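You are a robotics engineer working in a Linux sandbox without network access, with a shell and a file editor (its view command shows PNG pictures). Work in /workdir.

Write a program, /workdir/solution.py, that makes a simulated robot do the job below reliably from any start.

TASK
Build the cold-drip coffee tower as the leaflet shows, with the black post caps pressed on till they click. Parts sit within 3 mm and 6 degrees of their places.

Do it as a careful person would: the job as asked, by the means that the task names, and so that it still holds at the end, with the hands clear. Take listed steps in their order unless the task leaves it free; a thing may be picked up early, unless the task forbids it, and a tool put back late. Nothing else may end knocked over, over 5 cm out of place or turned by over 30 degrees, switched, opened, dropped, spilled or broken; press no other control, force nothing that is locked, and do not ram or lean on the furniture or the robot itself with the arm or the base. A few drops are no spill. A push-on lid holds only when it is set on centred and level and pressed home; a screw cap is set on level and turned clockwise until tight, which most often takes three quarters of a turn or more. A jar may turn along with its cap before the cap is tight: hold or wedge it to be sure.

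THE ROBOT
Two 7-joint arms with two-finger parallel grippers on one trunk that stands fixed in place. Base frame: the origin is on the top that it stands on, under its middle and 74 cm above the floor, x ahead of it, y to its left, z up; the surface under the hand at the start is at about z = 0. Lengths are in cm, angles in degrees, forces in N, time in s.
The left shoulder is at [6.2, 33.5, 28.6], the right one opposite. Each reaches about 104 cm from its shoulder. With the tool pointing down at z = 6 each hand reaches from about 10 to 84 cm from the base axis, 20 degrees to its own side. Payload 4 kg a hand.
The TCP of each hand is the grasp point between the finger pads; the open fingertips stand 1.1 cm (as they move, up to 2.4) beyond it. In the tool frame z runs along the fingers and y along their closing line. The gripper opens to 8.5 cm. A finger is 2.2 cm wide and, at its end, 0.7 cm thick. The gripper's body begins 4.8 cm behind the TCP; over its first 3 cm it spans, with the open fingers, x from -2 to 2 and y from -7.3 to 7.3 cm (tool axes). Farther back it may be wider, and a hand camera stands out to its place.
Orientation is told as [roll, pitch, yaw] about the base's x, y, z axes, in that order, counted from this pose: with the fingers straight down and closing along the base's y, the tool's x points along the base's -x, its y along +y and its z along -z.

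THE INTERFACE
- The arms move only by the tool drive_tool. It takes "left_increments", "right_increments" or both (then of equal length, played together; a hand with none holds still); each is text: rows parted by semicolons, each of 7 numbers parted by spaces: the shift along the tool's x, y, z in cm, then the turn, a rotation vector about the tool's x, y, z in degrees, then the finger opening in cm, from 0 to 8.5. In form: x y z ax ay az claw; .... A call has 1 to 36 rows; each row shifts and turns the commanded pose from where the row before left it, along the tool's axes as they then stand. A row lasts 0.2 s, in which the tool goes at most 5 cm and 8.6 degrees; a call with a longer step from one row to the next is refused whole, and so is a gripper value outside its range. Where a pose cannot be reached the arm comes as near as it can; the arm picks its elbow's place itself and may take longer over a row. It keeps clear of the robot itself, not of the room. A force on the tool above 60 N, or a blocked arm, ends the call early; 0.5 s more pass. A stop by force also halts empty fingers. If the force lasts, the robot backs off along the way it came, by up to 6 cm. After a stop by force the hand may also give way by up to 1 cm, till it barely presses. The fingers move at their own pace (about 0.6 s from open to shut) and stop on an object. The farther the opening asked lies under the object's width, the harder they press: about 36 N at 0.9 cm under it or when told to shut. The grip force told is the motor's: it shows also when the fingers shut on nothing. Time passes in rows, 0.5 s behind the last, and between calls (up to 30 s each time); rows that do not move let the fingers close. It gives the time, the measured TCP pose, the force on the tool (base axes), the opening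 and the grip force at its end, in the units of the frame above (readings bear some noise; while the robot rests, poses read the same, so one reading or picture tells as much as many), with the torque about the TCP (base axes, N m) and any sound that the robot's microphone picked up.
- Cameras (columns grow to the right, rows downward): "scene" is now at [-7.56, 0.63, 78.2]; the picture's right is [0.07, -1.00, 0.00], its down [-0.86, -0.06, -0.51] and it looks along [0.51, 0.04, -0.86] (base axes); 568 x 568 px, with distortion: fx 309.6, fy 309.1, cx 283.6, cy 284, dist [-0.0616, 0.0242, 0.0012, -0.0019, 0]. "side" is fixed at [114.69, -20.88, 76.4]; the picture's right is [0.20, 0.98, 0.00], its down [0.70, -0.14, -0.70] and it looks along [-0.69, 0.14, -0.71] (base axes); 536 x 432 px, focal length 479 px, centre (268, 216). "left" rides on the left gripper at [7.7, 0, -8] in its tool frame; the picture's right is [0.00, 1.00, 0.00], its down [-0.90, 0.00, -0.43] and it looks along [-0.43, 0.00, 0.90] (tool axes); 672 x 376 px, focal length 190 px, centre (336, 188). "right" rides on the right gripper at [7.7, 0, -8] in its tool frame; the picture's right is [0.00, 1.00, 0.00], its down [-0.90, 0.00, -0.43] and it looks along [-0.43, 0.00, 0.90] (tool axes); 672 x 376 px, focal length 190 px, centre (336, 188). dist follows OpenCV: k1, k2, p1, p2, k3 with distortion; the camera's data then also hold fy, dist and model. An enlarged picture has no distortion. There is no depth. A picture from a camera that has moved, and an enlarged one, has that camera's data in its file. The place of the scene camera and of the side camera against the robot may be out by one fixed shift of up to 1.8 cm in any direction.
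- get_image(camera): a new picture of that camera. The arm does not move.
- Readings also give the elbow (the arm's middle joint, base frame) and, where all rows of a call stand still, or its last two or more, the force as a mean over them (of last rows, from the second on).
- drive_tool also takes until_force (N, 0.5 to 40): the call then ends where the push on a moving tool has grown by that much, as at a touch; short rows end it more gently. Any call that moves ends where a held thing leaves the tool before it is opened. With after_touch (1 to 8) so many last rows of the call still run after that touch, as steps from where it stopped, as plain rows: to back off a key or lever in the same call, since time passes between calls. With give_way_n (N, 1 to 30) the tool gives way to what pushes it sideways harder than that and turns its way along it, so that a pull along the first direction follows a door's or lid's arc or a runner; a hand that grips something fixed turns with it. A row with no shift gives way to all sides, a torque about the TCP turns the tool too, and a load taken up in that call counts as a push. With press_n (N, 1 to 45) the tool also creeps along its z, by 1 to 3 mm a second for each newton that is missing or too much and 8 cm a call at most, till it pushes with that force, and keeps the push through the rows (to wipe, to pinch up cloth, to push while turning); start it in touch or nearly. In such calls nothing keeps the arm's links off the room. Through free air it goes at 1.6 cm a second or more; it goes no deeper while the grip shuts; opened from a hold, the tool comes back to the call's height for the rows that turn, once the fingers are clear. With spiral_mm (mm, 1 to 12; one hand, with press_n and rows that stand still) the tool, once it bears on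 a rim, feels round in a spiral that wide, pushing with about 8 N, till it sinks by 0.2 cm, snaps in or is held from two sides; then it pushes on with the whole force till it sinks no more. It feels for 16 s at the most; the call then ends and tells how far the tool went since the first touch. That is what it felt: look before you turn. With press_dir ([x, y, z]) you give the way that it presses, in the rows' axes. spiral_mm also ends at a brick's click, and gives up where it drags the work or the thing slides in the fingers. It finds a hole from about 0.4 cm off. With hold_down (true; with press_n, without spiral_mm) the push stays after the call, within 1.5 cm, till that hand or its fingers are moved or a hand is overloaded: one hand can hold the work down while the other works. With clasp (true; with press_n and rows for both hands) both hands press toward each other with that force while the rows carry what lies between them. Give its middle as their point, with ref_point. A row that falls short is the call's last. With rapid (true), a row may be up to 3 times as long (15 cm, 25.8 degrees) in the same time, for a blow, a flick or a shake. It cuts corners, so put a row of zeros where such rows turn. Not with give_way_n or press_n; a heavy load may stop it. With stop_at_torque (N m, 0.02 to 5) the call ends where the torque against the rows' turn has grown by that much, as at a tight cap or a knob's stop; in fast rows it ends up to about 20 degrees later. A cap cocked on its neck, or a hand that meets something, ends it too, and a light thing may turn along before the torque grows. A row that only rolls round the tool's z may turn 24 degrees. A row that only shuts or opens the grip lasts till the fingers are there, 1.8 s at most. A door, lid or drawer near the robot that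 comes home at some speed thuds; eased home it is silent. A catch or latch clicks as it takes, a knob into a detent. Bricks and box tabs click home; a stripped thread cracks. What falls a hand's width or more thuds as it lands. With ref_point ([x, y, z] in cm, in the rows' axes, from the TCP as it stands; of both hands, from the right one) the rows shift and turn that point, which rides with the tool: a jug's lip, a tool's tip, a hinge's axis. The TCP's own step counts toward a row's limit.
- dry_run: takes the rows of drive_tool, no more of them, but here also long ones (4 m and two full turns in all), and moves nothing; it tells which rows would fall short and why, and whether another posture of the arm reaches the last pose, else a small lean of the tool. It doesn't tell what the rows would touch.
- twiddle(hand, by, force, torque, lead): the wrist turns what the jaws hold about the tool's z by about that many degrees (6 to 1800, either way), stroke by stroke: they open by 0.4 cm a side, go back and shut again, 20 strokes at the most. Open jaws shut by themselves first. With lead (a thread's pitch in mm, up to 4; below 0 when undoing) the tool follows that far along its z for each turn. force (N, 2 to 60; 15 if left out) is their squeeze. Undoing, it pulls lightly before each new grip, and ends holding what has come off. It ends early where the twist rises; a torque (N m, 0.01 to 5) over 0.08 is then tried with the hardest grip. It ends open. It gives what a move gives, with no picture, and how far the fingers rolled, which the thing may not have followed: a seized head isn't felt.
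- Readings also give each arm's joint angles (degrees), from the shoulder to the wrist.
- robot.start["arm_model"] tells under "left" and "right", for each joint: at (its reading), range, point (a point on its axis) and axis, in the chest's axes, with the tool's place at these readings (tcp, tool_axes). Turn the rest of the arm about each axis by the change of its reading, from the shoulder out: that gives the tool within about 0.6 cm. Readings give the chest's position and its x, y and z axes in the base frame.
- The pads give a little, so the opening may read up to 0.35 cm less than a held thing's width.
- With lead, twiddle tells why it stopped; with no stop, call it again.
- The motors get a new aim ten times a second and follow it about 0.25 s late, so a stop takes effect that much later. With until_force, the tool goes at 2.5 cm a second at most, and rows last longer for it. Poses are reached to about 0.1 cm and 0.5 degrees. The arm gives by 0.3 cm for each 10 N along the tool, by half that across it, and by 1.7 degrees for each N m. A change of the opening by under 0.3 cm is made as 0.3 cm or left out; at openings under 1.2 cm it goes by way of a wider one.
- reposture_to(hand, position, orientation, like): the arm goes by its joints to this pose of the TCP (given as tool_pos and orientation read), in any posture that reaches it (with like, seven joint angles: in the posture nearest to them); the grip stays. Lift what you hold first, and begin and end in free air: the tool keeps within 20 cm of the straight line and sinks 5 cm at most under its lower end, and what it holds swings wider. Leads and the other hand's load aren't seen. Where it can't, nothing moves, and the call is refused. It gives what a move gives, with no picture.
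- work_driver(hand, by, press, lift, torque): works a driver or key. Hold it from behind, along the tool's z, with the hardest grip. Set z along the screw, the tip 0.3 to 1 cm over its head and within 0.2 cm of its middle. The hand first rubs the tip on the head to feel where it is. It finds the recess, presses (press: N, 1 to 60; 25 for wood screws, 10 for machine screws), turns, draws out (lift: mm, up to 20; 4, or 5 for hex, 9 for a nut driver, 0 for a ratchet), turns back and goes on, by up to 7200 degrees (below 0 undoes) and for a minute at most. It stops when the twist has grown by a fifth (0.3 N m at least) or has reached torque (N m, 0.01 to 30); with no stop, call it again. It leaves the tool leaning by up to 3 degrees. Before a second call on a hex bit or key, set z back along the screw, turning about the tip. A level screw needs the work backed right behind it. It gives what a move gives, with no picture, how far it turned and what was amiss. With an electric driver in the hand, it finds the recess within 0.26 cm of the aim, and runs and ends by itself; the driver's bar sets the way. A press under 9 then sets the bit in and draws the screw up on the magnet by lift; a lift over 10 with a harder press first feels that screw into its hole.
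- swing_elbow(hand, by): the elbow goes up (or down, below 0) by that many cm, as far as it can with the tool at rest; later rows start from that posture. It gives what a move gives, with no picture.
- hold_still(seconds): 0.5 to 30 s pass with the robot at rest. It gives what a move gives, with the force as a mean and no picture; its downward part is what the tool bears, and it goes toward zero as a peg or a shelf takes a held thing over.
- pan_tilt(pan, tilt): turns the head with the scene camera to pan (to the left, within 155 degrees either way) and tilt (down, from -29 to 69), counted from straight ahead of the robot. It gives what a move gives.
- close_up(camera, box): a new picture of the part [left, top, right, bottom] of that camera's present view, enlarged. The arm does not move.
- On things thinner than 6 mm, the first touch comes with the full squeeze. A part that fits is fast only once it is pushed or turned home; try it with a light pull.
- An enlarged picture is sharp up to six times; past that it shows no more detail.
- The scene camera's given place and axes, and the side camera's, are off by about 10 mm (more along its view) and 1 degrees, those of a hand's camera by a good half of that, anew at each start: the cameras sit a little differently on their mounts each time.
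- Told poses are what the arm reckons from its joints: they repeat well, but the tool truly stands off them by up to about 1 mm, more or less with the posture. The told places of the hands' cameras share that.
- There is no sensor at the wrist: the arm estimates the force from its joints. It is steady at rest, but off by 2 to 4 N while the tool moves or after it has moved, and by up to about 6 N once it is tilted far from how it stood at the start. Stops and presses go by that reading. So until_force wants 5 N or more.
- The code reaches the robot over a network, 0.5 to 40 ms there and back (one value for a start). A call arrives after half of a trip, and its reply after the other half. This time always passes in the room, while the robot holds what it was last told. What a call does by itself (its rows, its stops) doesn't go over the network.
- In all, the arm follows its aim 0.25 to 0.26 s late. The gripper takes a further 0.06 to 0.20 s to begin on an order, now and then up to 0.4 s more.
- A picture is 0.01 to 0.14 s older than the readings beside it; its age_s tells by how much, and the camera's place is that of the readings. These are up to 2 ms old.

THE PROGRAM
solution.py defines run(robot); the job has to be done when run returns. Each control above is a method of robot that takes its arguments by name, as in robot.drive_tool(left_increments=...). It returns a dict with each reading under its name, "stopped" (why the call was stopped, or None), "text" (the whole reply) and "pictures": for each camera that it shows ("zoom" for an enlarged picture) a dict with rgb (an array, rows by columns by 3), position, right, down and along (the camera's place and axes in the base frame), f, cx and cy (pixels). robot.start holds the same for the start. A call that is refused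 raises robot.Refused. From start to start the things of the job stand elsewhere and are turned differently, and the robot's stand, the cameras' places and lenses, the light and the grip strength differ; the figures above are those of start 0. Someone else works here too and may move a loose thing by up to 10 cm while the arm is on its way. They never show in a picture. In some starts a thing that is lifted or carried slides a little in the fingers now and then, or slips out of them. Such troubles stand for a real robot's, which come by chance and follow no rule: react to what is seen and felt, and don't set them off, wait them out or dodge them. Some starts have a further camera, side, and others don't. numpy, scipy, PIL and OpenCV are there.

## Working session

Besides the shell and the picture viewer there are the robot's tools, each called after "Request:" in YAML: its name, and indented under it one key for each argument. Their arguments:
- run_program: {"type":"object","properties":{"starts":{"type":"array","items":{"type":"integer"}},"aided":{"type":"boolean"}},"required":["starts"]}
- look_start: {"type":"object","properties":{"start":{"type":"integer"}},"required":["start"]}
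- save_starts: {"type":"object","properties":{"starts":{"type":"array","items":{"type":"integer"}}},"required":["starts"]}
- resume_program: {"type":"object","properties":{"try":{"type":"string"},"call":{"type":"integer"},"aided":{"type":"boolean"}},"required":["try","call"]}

Start 0 reads:
t: 0.0
left_tool_pos: [54.11, 5.14, 33.32]
left_orientation: [-0.1, -0.1, 0.0]
left_contact_force: [0.0, 0.0, 0.0]
left_moment: [0.0, 0.0, 0.0]
left_width: 8.5
left_grasp_force: 0.1
left_joint angles: [20.4, 36.7, -22.0, 52.1, 13.0, 93.0, 142.4]
left_elbow: [29.61, 24.78, 62.39]
right_tool_pos: [51.35, -36.79, 25.29]
right_orientation: [0.0, -0.1, 0.0]
right_contact_force: [0.0, 0.0, 0.0]
right_moment: [0.0, 0.0, 0.0]
right_width: 8.5
right_grasp_force: 0.1
right_joint angles: [35.8, 33.5, 66.9, 89.9, -31.3, 77.4, -145.4]
right_elbow: [25.81, -19.9, 63.32]
chest position: [-0.0, -0.0, 28.58]
chest axes: [[1.0, -0.0002, 0.0], [0.0002, 1.0, 0.0], [0.0, 0.0, 1.0]]
head pan, tilt: [4.3, 59.1]
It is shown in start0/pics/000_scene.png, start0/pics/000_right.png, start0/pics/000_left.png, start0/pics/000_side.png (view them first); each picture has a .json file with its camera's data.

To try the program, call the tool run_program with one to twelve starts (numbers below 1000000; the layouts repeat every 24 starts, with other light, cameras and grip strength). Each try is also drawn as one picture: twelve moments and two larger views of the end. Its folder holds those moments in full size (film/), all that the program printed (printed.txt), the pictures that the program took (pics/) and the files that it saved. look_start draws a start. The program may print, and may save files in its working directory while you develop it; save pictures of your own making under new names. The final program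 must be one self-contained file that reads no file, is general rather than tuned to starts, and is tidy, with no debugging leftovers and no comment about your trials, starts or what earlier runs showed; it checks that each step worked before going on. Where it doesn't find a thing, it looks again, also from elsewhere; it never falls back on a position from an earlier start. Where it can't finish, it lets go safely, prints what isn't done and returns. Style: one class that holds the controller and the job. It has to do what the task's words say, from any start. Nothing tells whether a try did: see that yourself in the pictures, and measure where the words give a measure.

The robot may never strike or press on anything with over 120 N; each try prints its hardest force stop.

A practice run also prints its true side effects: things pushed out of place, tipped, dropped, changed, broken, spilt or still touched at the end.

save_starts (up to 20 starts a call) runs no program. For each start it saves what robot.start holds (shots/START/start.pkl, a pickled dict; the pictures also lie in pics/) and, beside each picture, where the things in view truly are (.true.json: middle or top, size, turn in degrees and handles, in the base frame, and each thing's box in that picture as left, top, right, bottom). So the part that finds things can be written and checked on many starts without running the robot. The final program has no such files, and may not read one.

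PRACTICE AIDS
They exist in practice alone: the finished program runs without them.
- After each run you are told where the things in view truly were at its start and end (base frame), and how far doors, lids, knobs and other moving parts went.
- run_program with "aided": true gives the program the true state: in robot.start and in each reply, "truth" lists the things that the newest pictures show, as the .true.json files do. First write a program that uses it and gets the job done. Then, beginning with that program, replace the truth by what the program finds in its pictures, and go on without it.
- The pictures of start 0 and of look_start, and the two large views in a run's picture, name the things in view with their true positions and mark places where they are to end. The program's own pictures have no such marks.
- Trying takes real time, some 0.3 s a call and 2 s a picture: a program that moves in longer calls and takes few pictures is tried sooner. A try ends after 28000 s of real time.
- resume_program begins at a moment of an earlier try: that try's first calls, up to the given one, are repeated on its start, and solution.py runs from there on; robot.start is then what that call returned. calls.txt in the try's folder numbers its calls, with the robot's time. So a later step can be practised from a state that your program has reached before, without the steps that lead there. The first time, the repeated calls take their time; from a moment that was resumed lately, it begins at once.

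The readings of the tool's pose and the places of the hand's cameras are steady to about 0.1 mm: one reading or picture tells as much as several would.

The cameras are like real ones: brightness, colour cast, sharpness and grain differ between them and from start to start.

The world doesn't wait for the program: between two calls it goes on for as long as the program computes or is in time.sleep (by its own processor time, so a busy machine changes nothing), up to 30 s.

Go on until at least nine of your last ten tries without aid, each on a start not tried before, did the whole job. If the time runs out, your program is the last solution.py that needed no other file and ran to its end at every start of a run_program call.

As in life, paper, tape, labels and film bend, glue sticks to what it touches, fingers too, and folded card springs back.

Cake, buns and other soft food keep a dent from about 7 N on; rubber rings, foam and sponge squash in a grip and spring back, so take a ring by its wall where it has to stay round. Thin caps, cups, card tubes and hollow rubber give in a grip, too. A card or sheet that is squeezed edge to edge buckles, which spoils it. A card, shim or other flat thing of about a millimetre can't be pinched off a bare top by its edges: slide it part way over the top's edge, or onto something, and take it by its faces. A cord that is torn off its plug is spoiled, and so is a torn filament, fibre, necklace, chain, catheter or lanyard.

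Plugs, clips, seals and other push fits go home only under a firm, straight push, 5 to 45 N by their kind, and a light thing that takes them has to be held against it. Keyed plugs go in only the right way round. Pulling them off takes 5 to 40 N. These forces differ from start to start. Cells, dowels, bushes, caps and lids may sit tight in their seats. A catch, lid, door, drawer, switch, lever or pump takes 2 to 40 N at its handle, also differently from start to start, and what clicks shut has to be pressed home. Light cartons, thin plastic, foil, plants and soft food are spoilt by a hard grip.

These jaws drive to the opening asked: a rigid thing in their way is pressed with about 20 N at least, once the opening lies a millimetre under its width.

```bash
cd /workdir; ls -laR . | head -60; nproc; free -g; python3 -V
```

```text
.:
total 16
drwxr-xr-x  4 agent agent 4096 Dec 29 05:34 .
drwxr-xr-x 22 root  root  4096 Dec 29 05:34 ..
drwxr-xr-x  2 agent agent 4096 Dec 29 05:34 pics
drwxr-xr-x  3 agent agent 4096 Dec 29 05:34 start0

./pics:
total 8
drwxr-xr-x 2 agent agent 4096 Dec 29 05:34 .
drwxr-xr-x 4 agent agent 4096 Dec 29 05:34 ..

./start0:
total 12
drwxr-xr-x 3 agent agent 4096 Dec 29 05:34 .
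drwxr-xr-x 4 agent agent 4096 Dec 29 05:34 ..
drwxr-xr-x 2 agent agent 4096 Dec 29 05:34 pics

./start0/pics:
total 1776
drwxr-xr-x 2 agent agent   4096 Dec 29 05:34 .
drwxr-xr-x 3 agent agent   4096 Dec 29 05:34 ..
-rw-r--r-- 1 agent agent    192 Jan  1  1970 000_left.json
-rw-r--r-- 1 agent agent 436450 Jan  1  1970 000_left.png
-rw-r--r-- 1 agent agent    194 Jan  1  1970 000_right.json
-rw-r--r-- 1 agent agent 427241 Jan  1  1970 000_right.png
-rw-r--r-- 1 agent agent    270 Jan  1  1970 000_scene.json
-rw-r--r-- 1 agent agent 487452 Jan  1  1970 000_scene.png
-rw-r--r-- 1 agent agent    195 Jan  1  1970 000_side.json
-rw-r--r-- 1 agent agent 432486 Jan  1  1970 000_side.png
2
               total        used        free      shared  buff/cache   available
Mem:               3           0           3           0           0           3
Swap:              0           0           0
Python 3.13.15
```

View /workdir/start0/pics/000_scene.png

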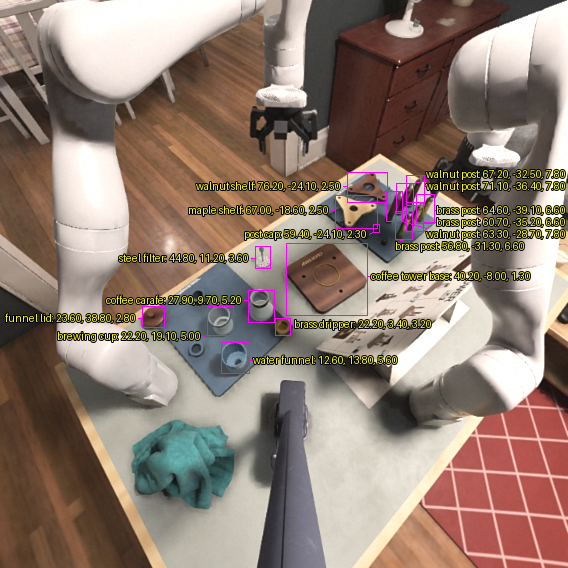

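View /workdir/start0/pics/000_side.png

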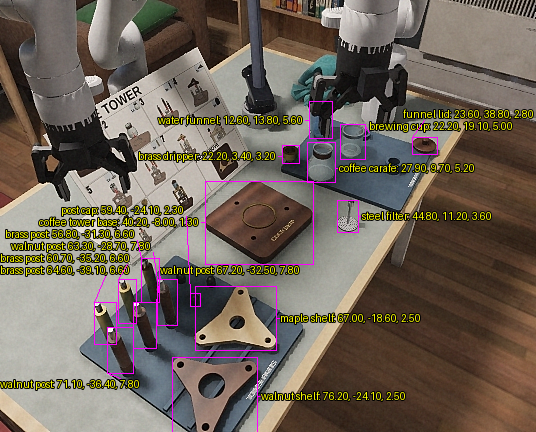

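View /workdir/start0/pics/000_left.png

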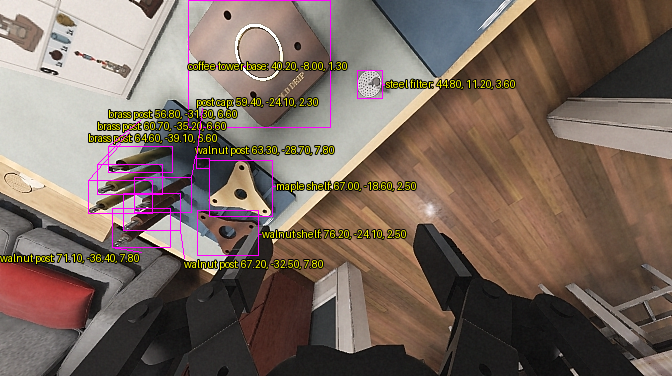

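View /workdir/start0/pics/000_right.png

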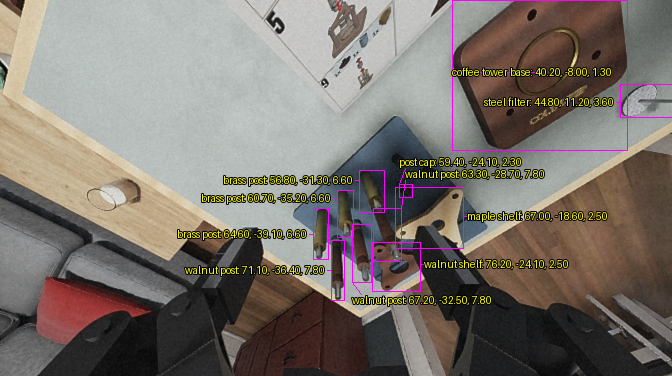

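Request:
save_starts:
  starts: [0,1,2,3,4,5,6,7,8,9,10,11]

```text
shots/0: start.pkl, pics/000_scene.true.json, pics/000_right.true.json, pics/000_left.true.json, pics/000_side.true.json
shots/1: start.pkl, pics/000_scene.true.json, pics/000_right.true.json, pics/000_left.true.json, pics/000_side.true.json
shots/2: start.pkl, pics/000_scene.true.json, pics/000_right.true.json, pics/000_left.true.json, pics/000_side.true.json
shots/3: start.pkl, pics/000_scene.true.json, pics/000_right.true.json, pics/000_left.true.json, pics/000_side.true.json
shots/4: start.pkl, pics/000_scene.true.json, pics/000_right.true.json, pics/000_left.true.json, pics/000_side.true.json
shots/5: start.pkl, pics/000_scene.true.json, pics/000_right.true.json, pics/000_left.true.json, pics/000_side.true.json
shots/6: start.pkl, pics/000_scene.true.json, pics/000_right.true.json, pics/000_left.true.json, pics/000_side.true.json
shots/7: start.pkl, pics/000_scene.true.json, pics/000_right.true.json, pics/000_left.true.json, pics/000_side.true.json
shots/8: start.pkl, pics/000_scene.true.json, pics/000_right.true.json, pics/000_left.true.json, pics/000_side.true.json
shots/9: start.pkl, pics/000_scene.true.json, pics/000_right.true.json, pics/000_left.true.json, pics/000_side.true.json
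shots/10: start.pkl, pics/000_scene.true.json, pics/000_right.true.json, pics/000_left.true.json, pics/000_side.true.json
shots/11: start.pkl, pics/000_scene.true.json, pics/000_right.true.json, pics/000_left.true.json, pics/000_side.true.json
```

```bash
cd /workdir; cat start0/pics/*.json; echo; ls -R shots | head -40; pip list 2>/dev/null
```

```text
{"position": [46.48, 5.03, 41.36], "right": [0.0003, 1.0, -0.0016], "down": [0.9018, 0.0005, 0.4319], "along": [0.4319, -0.0016, -0.9018], "f": 190.3, "cx": 336.0, "cy": 188.0, "age_s": 0.024}{"position": [43.72, -36.77, 33.25], "right": [0.0004, 1.0, -0.0008], "down": [0.9018, 0.0001, 0.4322], "along": [0.4322, -0.0009, -0.9018], "f": 190.3, "cx": 336.0, "cy": 188.0, "age_s": 0.014}{"position": [-7.56, 0.63, 78.2], "right": [0.074, -0.9973, 0.0], "down": [-0.8559, -0.0635, -0.5133], "along": [0.5119, 0.038, -0.8582], "f": 309.6, "cx": 283.6, "cy": 284.0, "fy": 309.1, "dist": [-0.0616, 0.0242, 0.0012, -0.0019, 0], "model": "radial", "age_s": 0.016}{"position": [114.69, -20.88, 76.4], "right": [0.1975, 0.9803, 0.0], "down": [0.6973, -0.1405, -0.7029], "along": [-0.6891, 0.1389, -0.7113], "f": 478.9, "cx": 268.0, "cy": 216.0, "age_s": 0.085}
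shots:
0
1
10
11
2
3
4
5
6
7
8
9

shots/0:
pics
start.pkl

shots/0/pics:
000_left.json
000_left.png
000_left.true.json
000_right.json
000_right.png
000_right.true.json
000_scene.json
000_scene.png
000_scene.true.json
000_side.json
000_side.png
000_side.true.json

shots/1:
pics
start.pkl

shots/1/pics:
000_left.json
000_left.png
000_left.true.json
```

```bash
cd /workdir; cat shots/0/pics/000_scene.true.json; echo; python3 -c "
import pickle
s=pickle.load(open('shots/0/start.pkl','rb'))
for k,v in s.items():
    if k=='pictures':
        for c,p in v.items(): print(c,{a:(b if a!='rgb' else b.shape) for a,b in p.items()})
    else: print(k,':',v)
import numpy,scipy,cv2,PIL
print(numpy.__version__,scipy.__version__,cv2.__version__,PIL.__version__)
"; python3 -c "import matplotlib; print(matplotlib.__version__)"; python3 -c "import torch"; which gcc g++ cc
```

```text
{"time_s": 0.0, "things": [{"name": "coffee tower base", "centre": [40.2, -8.0, 1.3], "size": [18.0, 18.0, 2.6], "yaw": 129.0, "tilt": 0, "foot_top_z": [0.0, 2.6], "box": [286, 243, 367, 315]}, {"name": "walnut post", "centre": [71.1, -36.4, 7.8], "size": [2.0, 2.0, 12.9], "yaw": 135.0, "tilt": 0, "foot_top_z": [1.3, 14.2], "box": [406, 175, 424, 205]}, {"name": "brass post", "centre": [64.6, -39.1, 6.6], "size": [2.0, 2.0, 11.9], "yaw": 135.0, "tilt": 0, "foot_top_z": [0.6, 12.5], "box": [416, 194, 434, 223]}, {"name": "walnut post", "centre": [67.2, -32.5, 7.8], "size": [2.0, 2.0, 12.9], "yaw": 135.0, "tilt": 0, "foot_top_z": [1.3, 14.2], "box": [396, 183, 413, 213]}, {"name": "brass post", "centre": [60.7, -35.2, 6.6], "size": [2.0, 2.0, 11.9], "yaw": 135.0, "tilt": 0, "foot_top_z": [0.6, 12.5], "box": [406, 202, 423, 231]}, {"name": "walnut post", "centre": [63.3, -28.7, 7.8], "size": [2.0, 2.0, 12.9], "yaw":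 135.0, "tilt": 0, "foot_top_z": [1.3, 14.2], "box": [386, 191, 402, 221]}, {"name": "brass post", "centre": [56.8, -31.3, 6.6], "size": [2.0, 2.0, 11.9], "yaw": 135.0, "tilt": 0, "foot_top_z": [0.6, 12.5], "box": [395, 211, 412, 239]}, {"name": "walnut shelf", "centre": [76.2, -24.1, 2.5], "size": [13.9, 12.7, 1.0], "yaw": 135.0, "tilt": 0, "foot_top_z": [2.0, 3.0], "box": [347, 172, 387, 202]}, {"name": "maple shelf", "centre": [67.0, -18.6, 2.5], "size": [13.9, 12.7, 1.0], "yaw": -165.0, "tilt": 0, "foot_top_z": [2.0, 3.0], "box": [335, 195, 377, 228]}, {"name": "coffee carafe", "centre": [27.9, 9.7, 5.2], "size": [6.7, 6.7, 7.9], "yaw": -56.0, "tilt": 0, "foot_top_z": [1.2, 9.1], "box": [248, 290, 274, 322]}, {"name": "brewing cup", "centre": [22.2, 19.1, 5.0], "size": [5.5, 5.5, 7.6], "yaw": 139.0, "tilt": 0, "foot_top_z": [1.2, 8.8], "box": [207, 306, 233, 335]}, {"name": "steel filter", "centre": [44.8, 11.2, 3.6], "size": [4.6, 4.6, 7.2], "yaw": -170.0, "tilt": 0, "foot_top_z": [0.0, 7.3], "box": [255, 246, 270, 268]}, {"name": "brass dripper", "centre": [22.2, 3.4, 3.2], "size": [4.0, 4.0, 3.9], "yaw": -180.0, "tilt": 0, "foot_top_z": [1.2, 5.1], "box": [275, 318, 290, 335]}, {"name": "water funnel", "centre": [12.6, 13.8, 5.6], "size": [5.9, 5.9, 8.7], "yaw": -171.0, "tilt": 0, "foot_top_z": [1.2, 9.9], "box": [221, 342, 249, 373]}, {"name": "funnel lid", "centre": [23.6, 38.8, 2.8], "size": [6.0, 6.0, 3.1], "yaw": 110.0, "tilt": 0, "foot_top_z": [1.2, 4.3], "box": [142, 306, 164, 327]}, {"name": "post cap", "centre": [59.4, -24.1, 2.3], "size": [1.8, 1.8, 2.1], "yaw": 45.0, "tilt": 0, "foot_top_z": [1.2, 3.3], "box": [373, 224, 379, 232]}]}
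stopped : None
text : t: 0.0
left_tool_pos: [54.11, 5.14, 33.32]
left_orientation: [-0.1, -0.1, 0.0]
left_contact_force: [0.0, 0.0, 0.0]
left_moment: [0.0, 0.0, 0.0]
left_width: 8.5
left_grasp_force: 0.1
left_joint angles: [20.4, 36.7, -22.0, 52.1, 13.0, 93.0, 142.4]
left_elbow: [29.61, 24.78, 62.39]
right_tool_pos: [51.35, -36.79, 25.29]
right_orientation: [0.0, -0.1, 0.0]
right_contact_force: [0.0, 0.0, 0.0]
right_moment: [0.0, 0.0, 0.0]
right_width: 8.5
right_grasp_force: 0.1
right_joint angles: [35.8, 33.5, 66.9, 89.9, -31.3, 77.4, -145.4]
right_elbow: [25.81, -19.9, 63.32]
chest position: [-0.0, -0.0, 28.58]
chest axes: [[1.0, -0.0002, 0.0], [0.0002, 1.0, 0.0], [0.0, 0.0, 1.0]]
head pan, tilt: [4.3, 59.1]
t : 0.0
left_tool_pos : [54.11, 5.14, 33.32]
left_orientation : [-0.1, -0.1, 0.0]
left_contact_force : [0.0, 0.0, 0.0]
left_moment : [0.0, 0.0, 0.0]
left_width : 8.5
left_grasp_force : 0.1
left_joint angles : [20.4, 36.7, -22.0, 52.1, 13.0, 93.0, 142.4]
left_elbow : [29.61, 24.78, 62.39]
right_tool_pos : [51.35, -36.79, 25.29]
right_orientation : [0.0, -0.1, 0.0]
right_contact_force : [0.0, 0.0, 0.0]
right_moment : [0.0, 0.0, 0.0]
right_width : 8.5
right_grasp_force : 0.1
right_joint angles : [35.8, 33.5, 66.9, 89.9, -31.3, 77.4, -145.4]
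right_elbow : [25.81, -19.9, 63.32]
chest position : [-0.0, -0.0, 28.58]
chest axes : [[1.0, -0.0002, 0.0], [0.0002, 1.0, 0.0], [0.0, 0.0, 1.0]]
head pan, tilt : [4.3, 59.1]
scene {'position': array([-7.56,  0.63, 78.2 ]), 'right': array([ 0.074 , -0.9973,  0.    ]), 'down': array([-0.8559, -0.0635, -0.5133]), 'along': array([ 0.5119,  0.038 , -0.8582]), 'f': 309.6, 'cx': 283.6, 'cy': 284.0, 'fy': 309.1, 'dist': array([-0.0616,  0.0242,  0.0012, -0.0019,  0.    ]), 'model': 'radial', 'age_s': 0.016, 'rgb': (568, 568, 3)}
right {'position': array([ 43.72, -36.77,  33.25]), 'right': array([ 4.e-04,  1.e+00, -8.e-04]), 'down': array([9.018e-01, 1.000e-04, 4.322e-01]), 'along': array([ 4.322e-01, -9.000e-04, -9.018e-01]), 'f': 190.3, 'cx': 336.0, 'cy': 188.0, 'age_s': 0.014, 'rgb': (376, 672, 3)}
left {'position': array([46.48,  5.03, 41.36]), 'right': array([ 3.0e-04,  1.0e+00, -1.6e-03]), 'down': array([9.018e-01, 5.000e-04, 4.319e-01]), 'along': array([ 0.4319, -0.0016, -0.9018]), 'f': 190.3, 'cx': 336.0, 'cy': 188.0, 'age_s': 0.024, 'rgb': (376, 672, 3)}
side {'position': array([114.69, -20.88,  76.4 ]), 'right': array([0.1975, 0.9803, 0.    ]), 'down': array([ 0.6973, -0.1405, -0.7029]), 'along': array([-0.6891,  0.1389, -0.7113]), 'f': 478.9, 'cx': 268.0, 'cy': 216.0, 'age_s': 0.085, 'rgb': (432, 536, 3)}
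arm_model : {'left': {'at': [20.37, 36.74, -22.0, 52.12, 12.95, 93.0, 142.4], 'range': [[-175.0, 175.0], [-126.0, 126.0], [-175.0, 175.0], [2.0, 145.0], [-175.0, 175.0], [-117.0, 117.0], [-175.0, 175.0]], 'point': [[6.0, 33.0, -12.83], [6.19, 33.5, 0.0], [18.21, 29.72, 16.86], [29.62, 24.85, 33.86], [45.72, 11.66, 35.13], [54.09, 5.2, 35.71], [54.11, 5.16, 18.96]], 'axis': [[0.0, 0.0, -1.0], [0.3481, 0.9374, 0.0], [0.5608, -0.2083, 0.8013], [0.6042, 0.7647, -0.2241], [0.7911, -0.6093, 0.0542], [0.6102, 0.7923, -0.0003], [0.0013, -0.0013, -1.0]], 'slides': [False, False, False, False, False, False, False], 'tcp': [54.12, 5.14, 4.76], 'tool_axes': [[-1.0, -0.0001, -0.0013], [-0.0001, 1.0, -0.0013], [0.0013, -0.0013, -1.0]]}, 'right': {'at': [35.84, 33.52, 66.88, 89.94, -31.35, 77.43, -145.44], 'range': [[-175.0, 175.0], [-126.0, 126.0], [-175.0, 175.0], [2.0, 145.0], [-175.0, 175.0], [-117.0, 117.0], [-175.0, 175.0]], 'point': [[6.0, -33.0, -12.83], [6.31, -33.44, 0.0], [16.11, -27.15, 17.54], [25.77, -19.86, 34.76], [42.79, -30.91, 29.93], [51.32, -36.76, 27.65], [51.35, -36.76, 10.9]], 'axis': [[0.0, 0.0, 1.0], [-0.5855, 0.8107, 0.0], [-0.4476, -0.3233, -0.8337], [0.3917, 0.7673, -0.5078], [-0.8043, 0.5536, 0.216], [0.567, 0.8237, 0.0002], [-0.0015, 0.0008, 1.0]], 'slides': [False, False, False, False, False, False, False], 'tcp': [51.37, -36.77, -3.3], 'tool_axes': [[-1.0, -0.0003, -0.0015], [-0.0003, 1.0, -0.0008], [0.0015, -0.0008, -1.0]]}}
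2.3.5 1.16.1 4.12.0 12.3.0Traceback (most recent call last):
  File "<string>", line 1, in <module>
    import matplotlib; print(matplotlib.__version__)
    ^^^^^^^^^^^^^^^^^
ModuleNotFoundError: No module named 'matplotlib'
Traceback (most recent call last):
  File "<string>", line 1, in <module>
    import torch
ModuleNotFoundError: No module named 'torch'
which: no gcc in (/usr/local/sbin:/usr/local/bin:/usr/sbin:/usr/bin:/sbin:/bin)
which: no g++ in (/usr/local/sbin:/usr/local/bin:/usr/sbin:/usr/bin:/sbin:/bin)
which: no cc in (/usr/local/sbin:/usr/local/bin:/usr/sbin:/usr/bin:/sbin:/bin)
```

```bash
cd /workdir; python3 -c "
from PIL import Image
W=Image.new('RGB',(568*3,568*2))
for i in range(6):
    W.paste(Image.open(f'shots/{i}/pics/000_scene.png').resize((568,568)),((i%3)*568,(i//3)*568))
W.save('pics/m0.png')
for i in range(12): print(Image.open(f'shots/{i}/pics/000_scene.png').size)
"
```

```text
(568, 568)
(568, 568)
(568, 568)
(568, 568)
(568, 568)
(568, 568)
(568, 568)
(568, 568)
(568, 568)
(568, 568)
(568, 568)
(568, 568)
```

View /workdir/pics/m0.png

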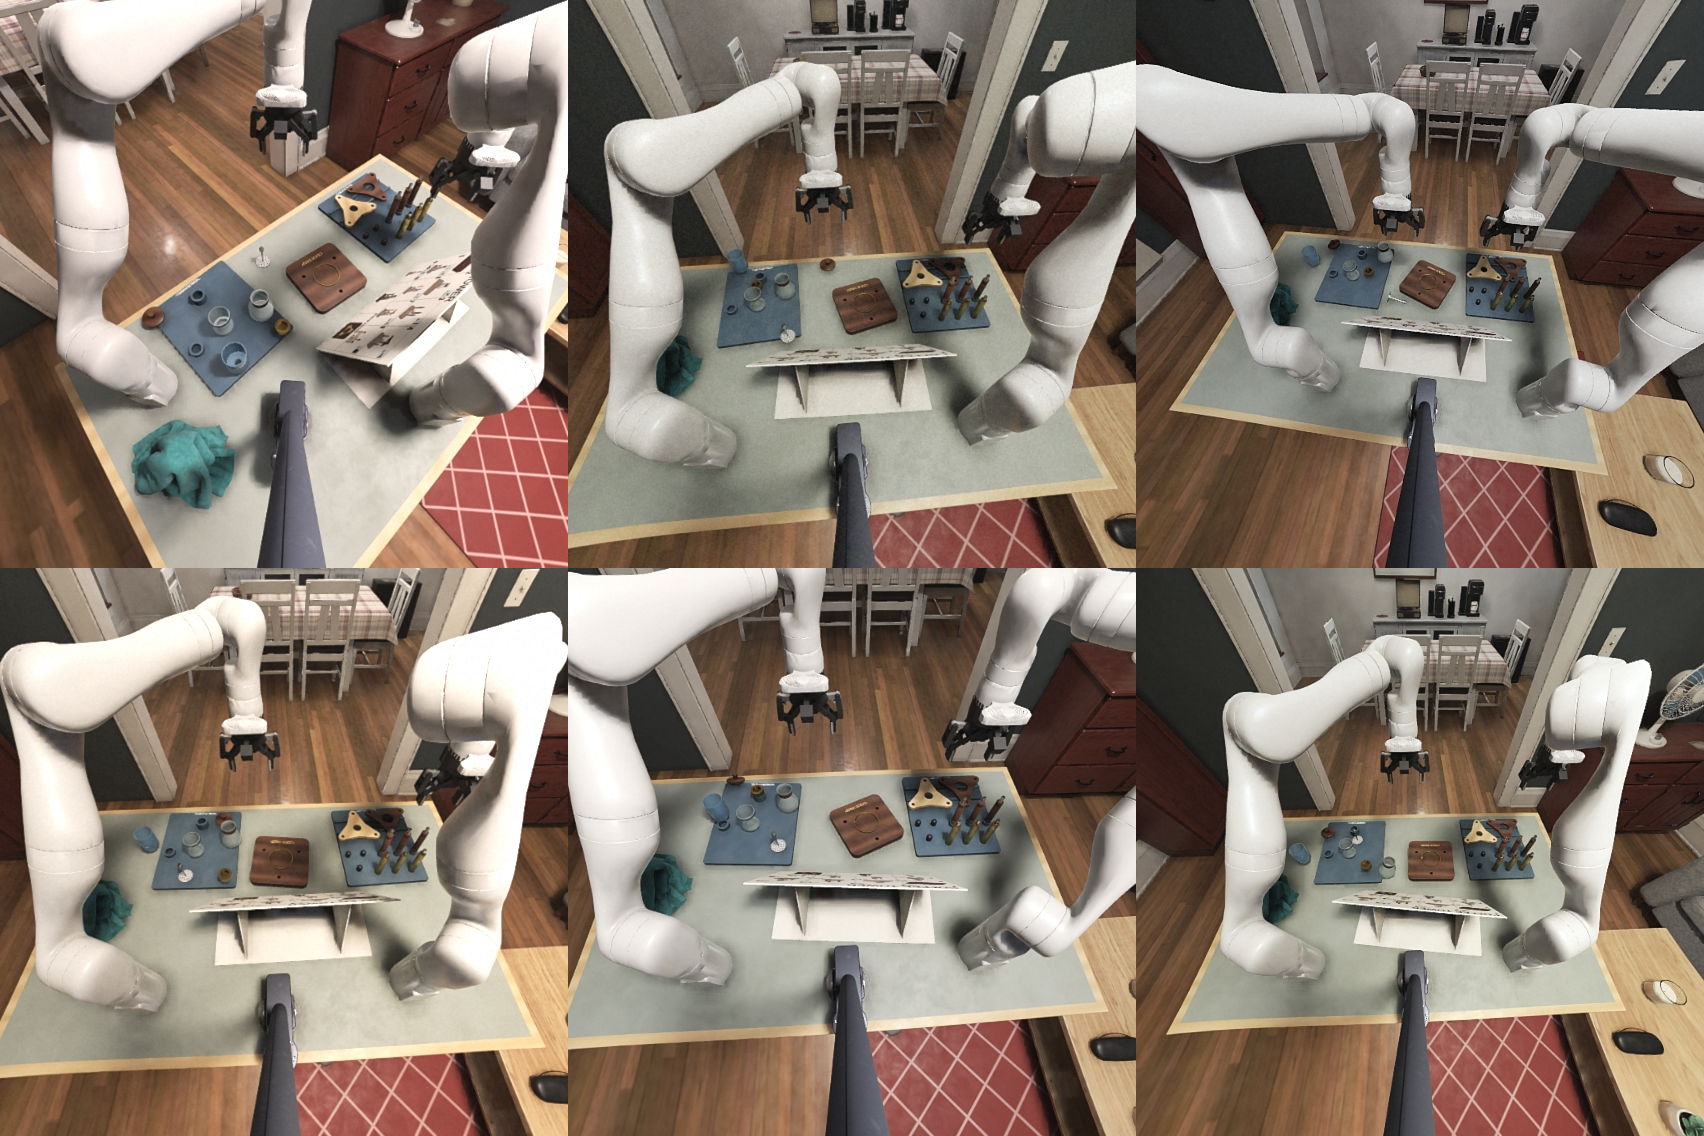

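Request:
save_starts:
  starts: [12,13,14,15,16,17,18,19,20,21,22,23]

```text
shots/12: start.pkl, pics/000_scene.true.json, pics/000_right.true.json, pics/000_left.true.json, pics/000_side.true.json
shots/13: start.pkl, pics/000_scene.true.json, pics/000_right.true.json, pics/000_left.true.json, pics/000_side.true.json
shots/14: start.pkl, pics/000_scene.true.json, pics/000_right.true.json, pics/000_left.true.json, pics/000_side.true.json
shots/15: start.pkl, pics/000_scene.true.json, pics/000_right.true.json, pics/000_left.true.json, pics/000_side.true.json
shots/16: start.pkl, pics/000_scene.true.json, pics/000_right.true.json, pics/000_left.true.json, pics/000_side.true.json
shots/17: start.pkl, pics/000_scene.true.json, pics/000_right.true.json, pics/000_left.true.json, pics/000_side.true.json
shots/18: start.pkl, pics/000_scene.true.json, pics/000_right.true.json, pics/000_left.true.json, pics/000_side.true.json
shots/19: start.pkl, pics/000_scene.true.json, pics/000_right.true.json, pics/000_left.true.json, pics/000_side.true.json
shots/20: start.pkl, pics/000_scene.true.json, pics/000_right.true.json, pics/000_left.true.json, pics/000_side.true.json
shots/21: start.pkl, pics/000_scene.true.json, pics/000_right.true.json, pics/000_left.true.json, pics/000_side.true.json
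shots/22: start.pkl, pics/000_scene.true.json, pics/000_right.true.json, pics/000_left.true.json, pics/000_side.true.json
shots/23: start.pkl, pics/000_scene.true.json, pics/000_right.true.json, pics/000_left.true.json, pics/000_side.true.json
```

```bash
cd /workdir; cat > solution.py <<'EOF'
import numpy as np, pickle
from PIL import Image
def run(robot):
    for name, box in [("a",[40,40,230,240]),("b",[60,50,150,140]),("c",[140,40,230,130]),("d",[60,130,150,230]),("e",[130,110,230,210]),
                      ("f",[190,170,370,280]),("g",[270,90,450,220]),("h",[70,240,320,432])]:
        r = robot.close_up(camera="side", box=box)
        p = r["pictures"]["zoom"]
        print(name, {k:(v if k!='rgb' else v.shape) for k,v in p.items()})
    print(r["text"]); print(r.keys())
    print(robot.start.get("truth"))
    print([a for a in dir(robot)])
EOF
```

```text
(no output)
```

Request:
run_program:
  starts: [0]
  aided: true

```text
start 0: the program ran to its end; ended at 0 s after 8 calls; force stops 0; side effects: none; picture: runs/003_start0/film.png
truly, at the start (base frame, cm): coffee tower base middle [40.2, -8.0, 1.3], turned 129.0 degrees; walnut post middle [71.1, -36.4, 7.8], turned 135.0 degrees; brass post middle [64.6, -39.1, 6.6], turned 135.0 degrees; walnut post middle [67.2, -32.5, 7.8], turned 135.0 degrees; brass post middle [60.7, -35.2, 6.6], turned 135.0 degrees; walnut post middle [63.3, -28.7, 7.8], turned 135.0 degrees; brass post middle [56.8, -31.3, 6.6], turned 135.0 degrees; walnut shelf middle [76.2, -24.1, 2.5], turned 135.0 degrees; maple shelf middle [67.0, -18.6, 2.5], turned -165.0 degrees; coffee carafe middle [27.9, 9.7, 5.2], turned -56.0 degrees; brewing cup middle [22.2, 19.1, 5.0], turned 139.0 degrees; steel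 filter middle [44.8, 11.2, 3.6], turned -170.0 degrees; brass dripper middle [22.2, 3.4, 3.2], turned -180.0 degrees; water funnel middle [12.6, 13.8, 5.6], turned -171.0 degrees; funnel lid middle [23.6, 38.8, 2.8], turned 110.0 degrees; post cap middle [59.4, -24.1, 2.3], turned 45.0 degrees
truly, at the end (base frame, cm): coffee tower base middle [40.2, -8.0, 1.3], turned 129.0 degrees; walnut post middle [71.1, -36.4, 7.8], turned 135.0 degrees; brass post middle [64.6, -39.1, 6.6], turned 135.0 degrees; walnut post middle [67.2, -32.5, 7.8], turned 135.0 degrees; brass post middle [60.7, -35.2, 6.6], turned 135.0 degrees; walnut post middle [63.3, -28.7, 7.8], turned 135.0 degrees; brass post middle [56.8, -31.3, 6.6], turned 135.0 degrees; walnut shelf middle [76.2, -24.1, 2.5], turned 135.0 degrees; maple shelf middle [67.0, -18.6, 2.5], turned -165.0 degrees; coffee carafe middle [27.9, 9.7, 5.2], turned -56.0 degrees; brewing cup middle [22.2, 19.1, 5.0], turned 139.0 degrees; steel filter middle [44.8, 11.2, 3.6], turned -170.0 degrees; brass dripper middle [22.2, 3.4, 3.2], turned -180.0 degrees; water funnel middle [12.6, 13.8, 5.6], turned -171.0 degrees; funnel lid middle [23.6, 38.8, 2.8], turned 110.0 degrees; post cap middle [59.4, -24.1, 2.3], turned 45.0 degrees
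0, 18.0, 2.6], 'yaw': 129.0, 'tilt': 0, 'foot_top_z': [0.0, 2.6]}, {'name': 'walnut post', 'centre': [71.1, -36.4, 7.8], 'size': [2.0, 2.0, 12.9], 'yaw': 135.0, 'tilt': 0, 'foot_top_z': [1.3, 14.2]}, {'name': 'brass post', 'centre': [64.6, -39.1, 6.6], 'size': [2.0, 2.0, 11.9], 'yaw': 135.0, 'tilt': 0, 'foot_top_z': [0.6, 12.5]}, {'name': 'walnut post', 'centre': [67.2, -32.5, 7.8], 'size': [2.0, 2.0, 12.9], 'yaw': 135.0, 'tilt': 0, 'foot_top_z': [1.3, 14.2]}, {'name': 'brass post', 'centre': [60.7, -35.2, 6.6], 'size': [2.0, 2.0, 11.9], 'yaw': 135.0, 'tilt': 0, 'foot_top_z': [0.6, 12.5]}, {'name': 'walnut post', 'centre': [63.3, -28.7, 7.8], 'size': [2.0, 2.0, 12.9], 'yaw': 135.0, 'tilt': 0, 'foot_top_z': [1.3, 14.2]}, {'name': 'brass post', 'centre': [56.8, -31.3, 6.6], 'size': [2.0, 2.0, 11.9], 'yaw': 135.0, 'tilt': 0, 'foot_top_z': [0.6, 12.5]}, {'name': 'walnut shelf', 'centre': [76.2, -24.1, 2.5], 'size': [13.9, 12.7, 1.0], 'yaw': 135.0, 'tilt': 0, 'foot_top_z': [2.0, 3.0]}, {'name': 'maple shelf', 'centre': [67.0, -18.6, 2.5], 'size': [13.9, 12.7, 1.0], 'yaw': -165.0, 'tilt': 0, 'foot_top_z': [2.0, 3.0]}, {'name': 'coffee carafe', 'centre': [27.9, 9.7, 5.2], 'size': [6.7, 6.7, 7.9], 'yaw': -56.0, 'tilt': 0, 'foot_top_z': [1.2, 9.1]}, {'name': 'brewing cup', 'centre': [22.2, 19.1, 5.0], 'size': [5.5, 5.5, 7.6], 'yaw': 139.0, 'tilt': 0, 'foot_top_z': [1.2, 8.8]}, {'name': 'steel filter', 'centre': [44.8, 11.2, 3.6], 'size': [4.6, 4.6, 7.2], 'yaw': -170.0, 'tilt': 0, 'foot_top_z': [0.0, 7.3]}, {'name': 'brass dripper', 'centre': [22.2, 3.4, 3.2], 'size': [4.0, 4.0, 3.9], 'yaw': -180.0, 'tilt': 0, 'foot_top_z': [1.2, 5.1]}, {'name': 'water funnel', 'centre': [12.6, 13.8, 5.6], 'size': [5.9, 5.9, 8.7], 'yaw': -171.0, 'tilt': 0, 'foot_top_z': [1.2, 9.9]}, {'name': 'funnel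 lid', 'centre': [23.6, 38.8, 2.8], 'size': [6.0, 6.0, 3.1], 'yaw': 110.0, 'tilt': 0, 'foot_top_z': [1.2, 4.3]}, {'name': 'post cap', 'centre': [59.4, -24.1, 2.3], 'size': [1.8, 1.8, 2.1], 'yaw': 45.0, 'tilt': 0, 'foot_top_z': [1.2, 3.3]}]
['Refused', '__class__', '__delattr__', '__dict__', '__dir__', '__doc__', '__eq__', '__firstlineno__', '__format__', '__ge__', '__getattr__', '__getattribute__', '__getstate__', '__gt__', '__hash__', '__init__', '__init_subclass__', '__le__', '__lt__', '__module__', '__ne__', '__new__', '__reduce__', '__reduce_ex__', '__repr__', '__setattr__', '__sizeof__', '__static_attributes__', '__str__', '__subclasshook__', '__weakref__', '_answer', '_n', 'start']
```

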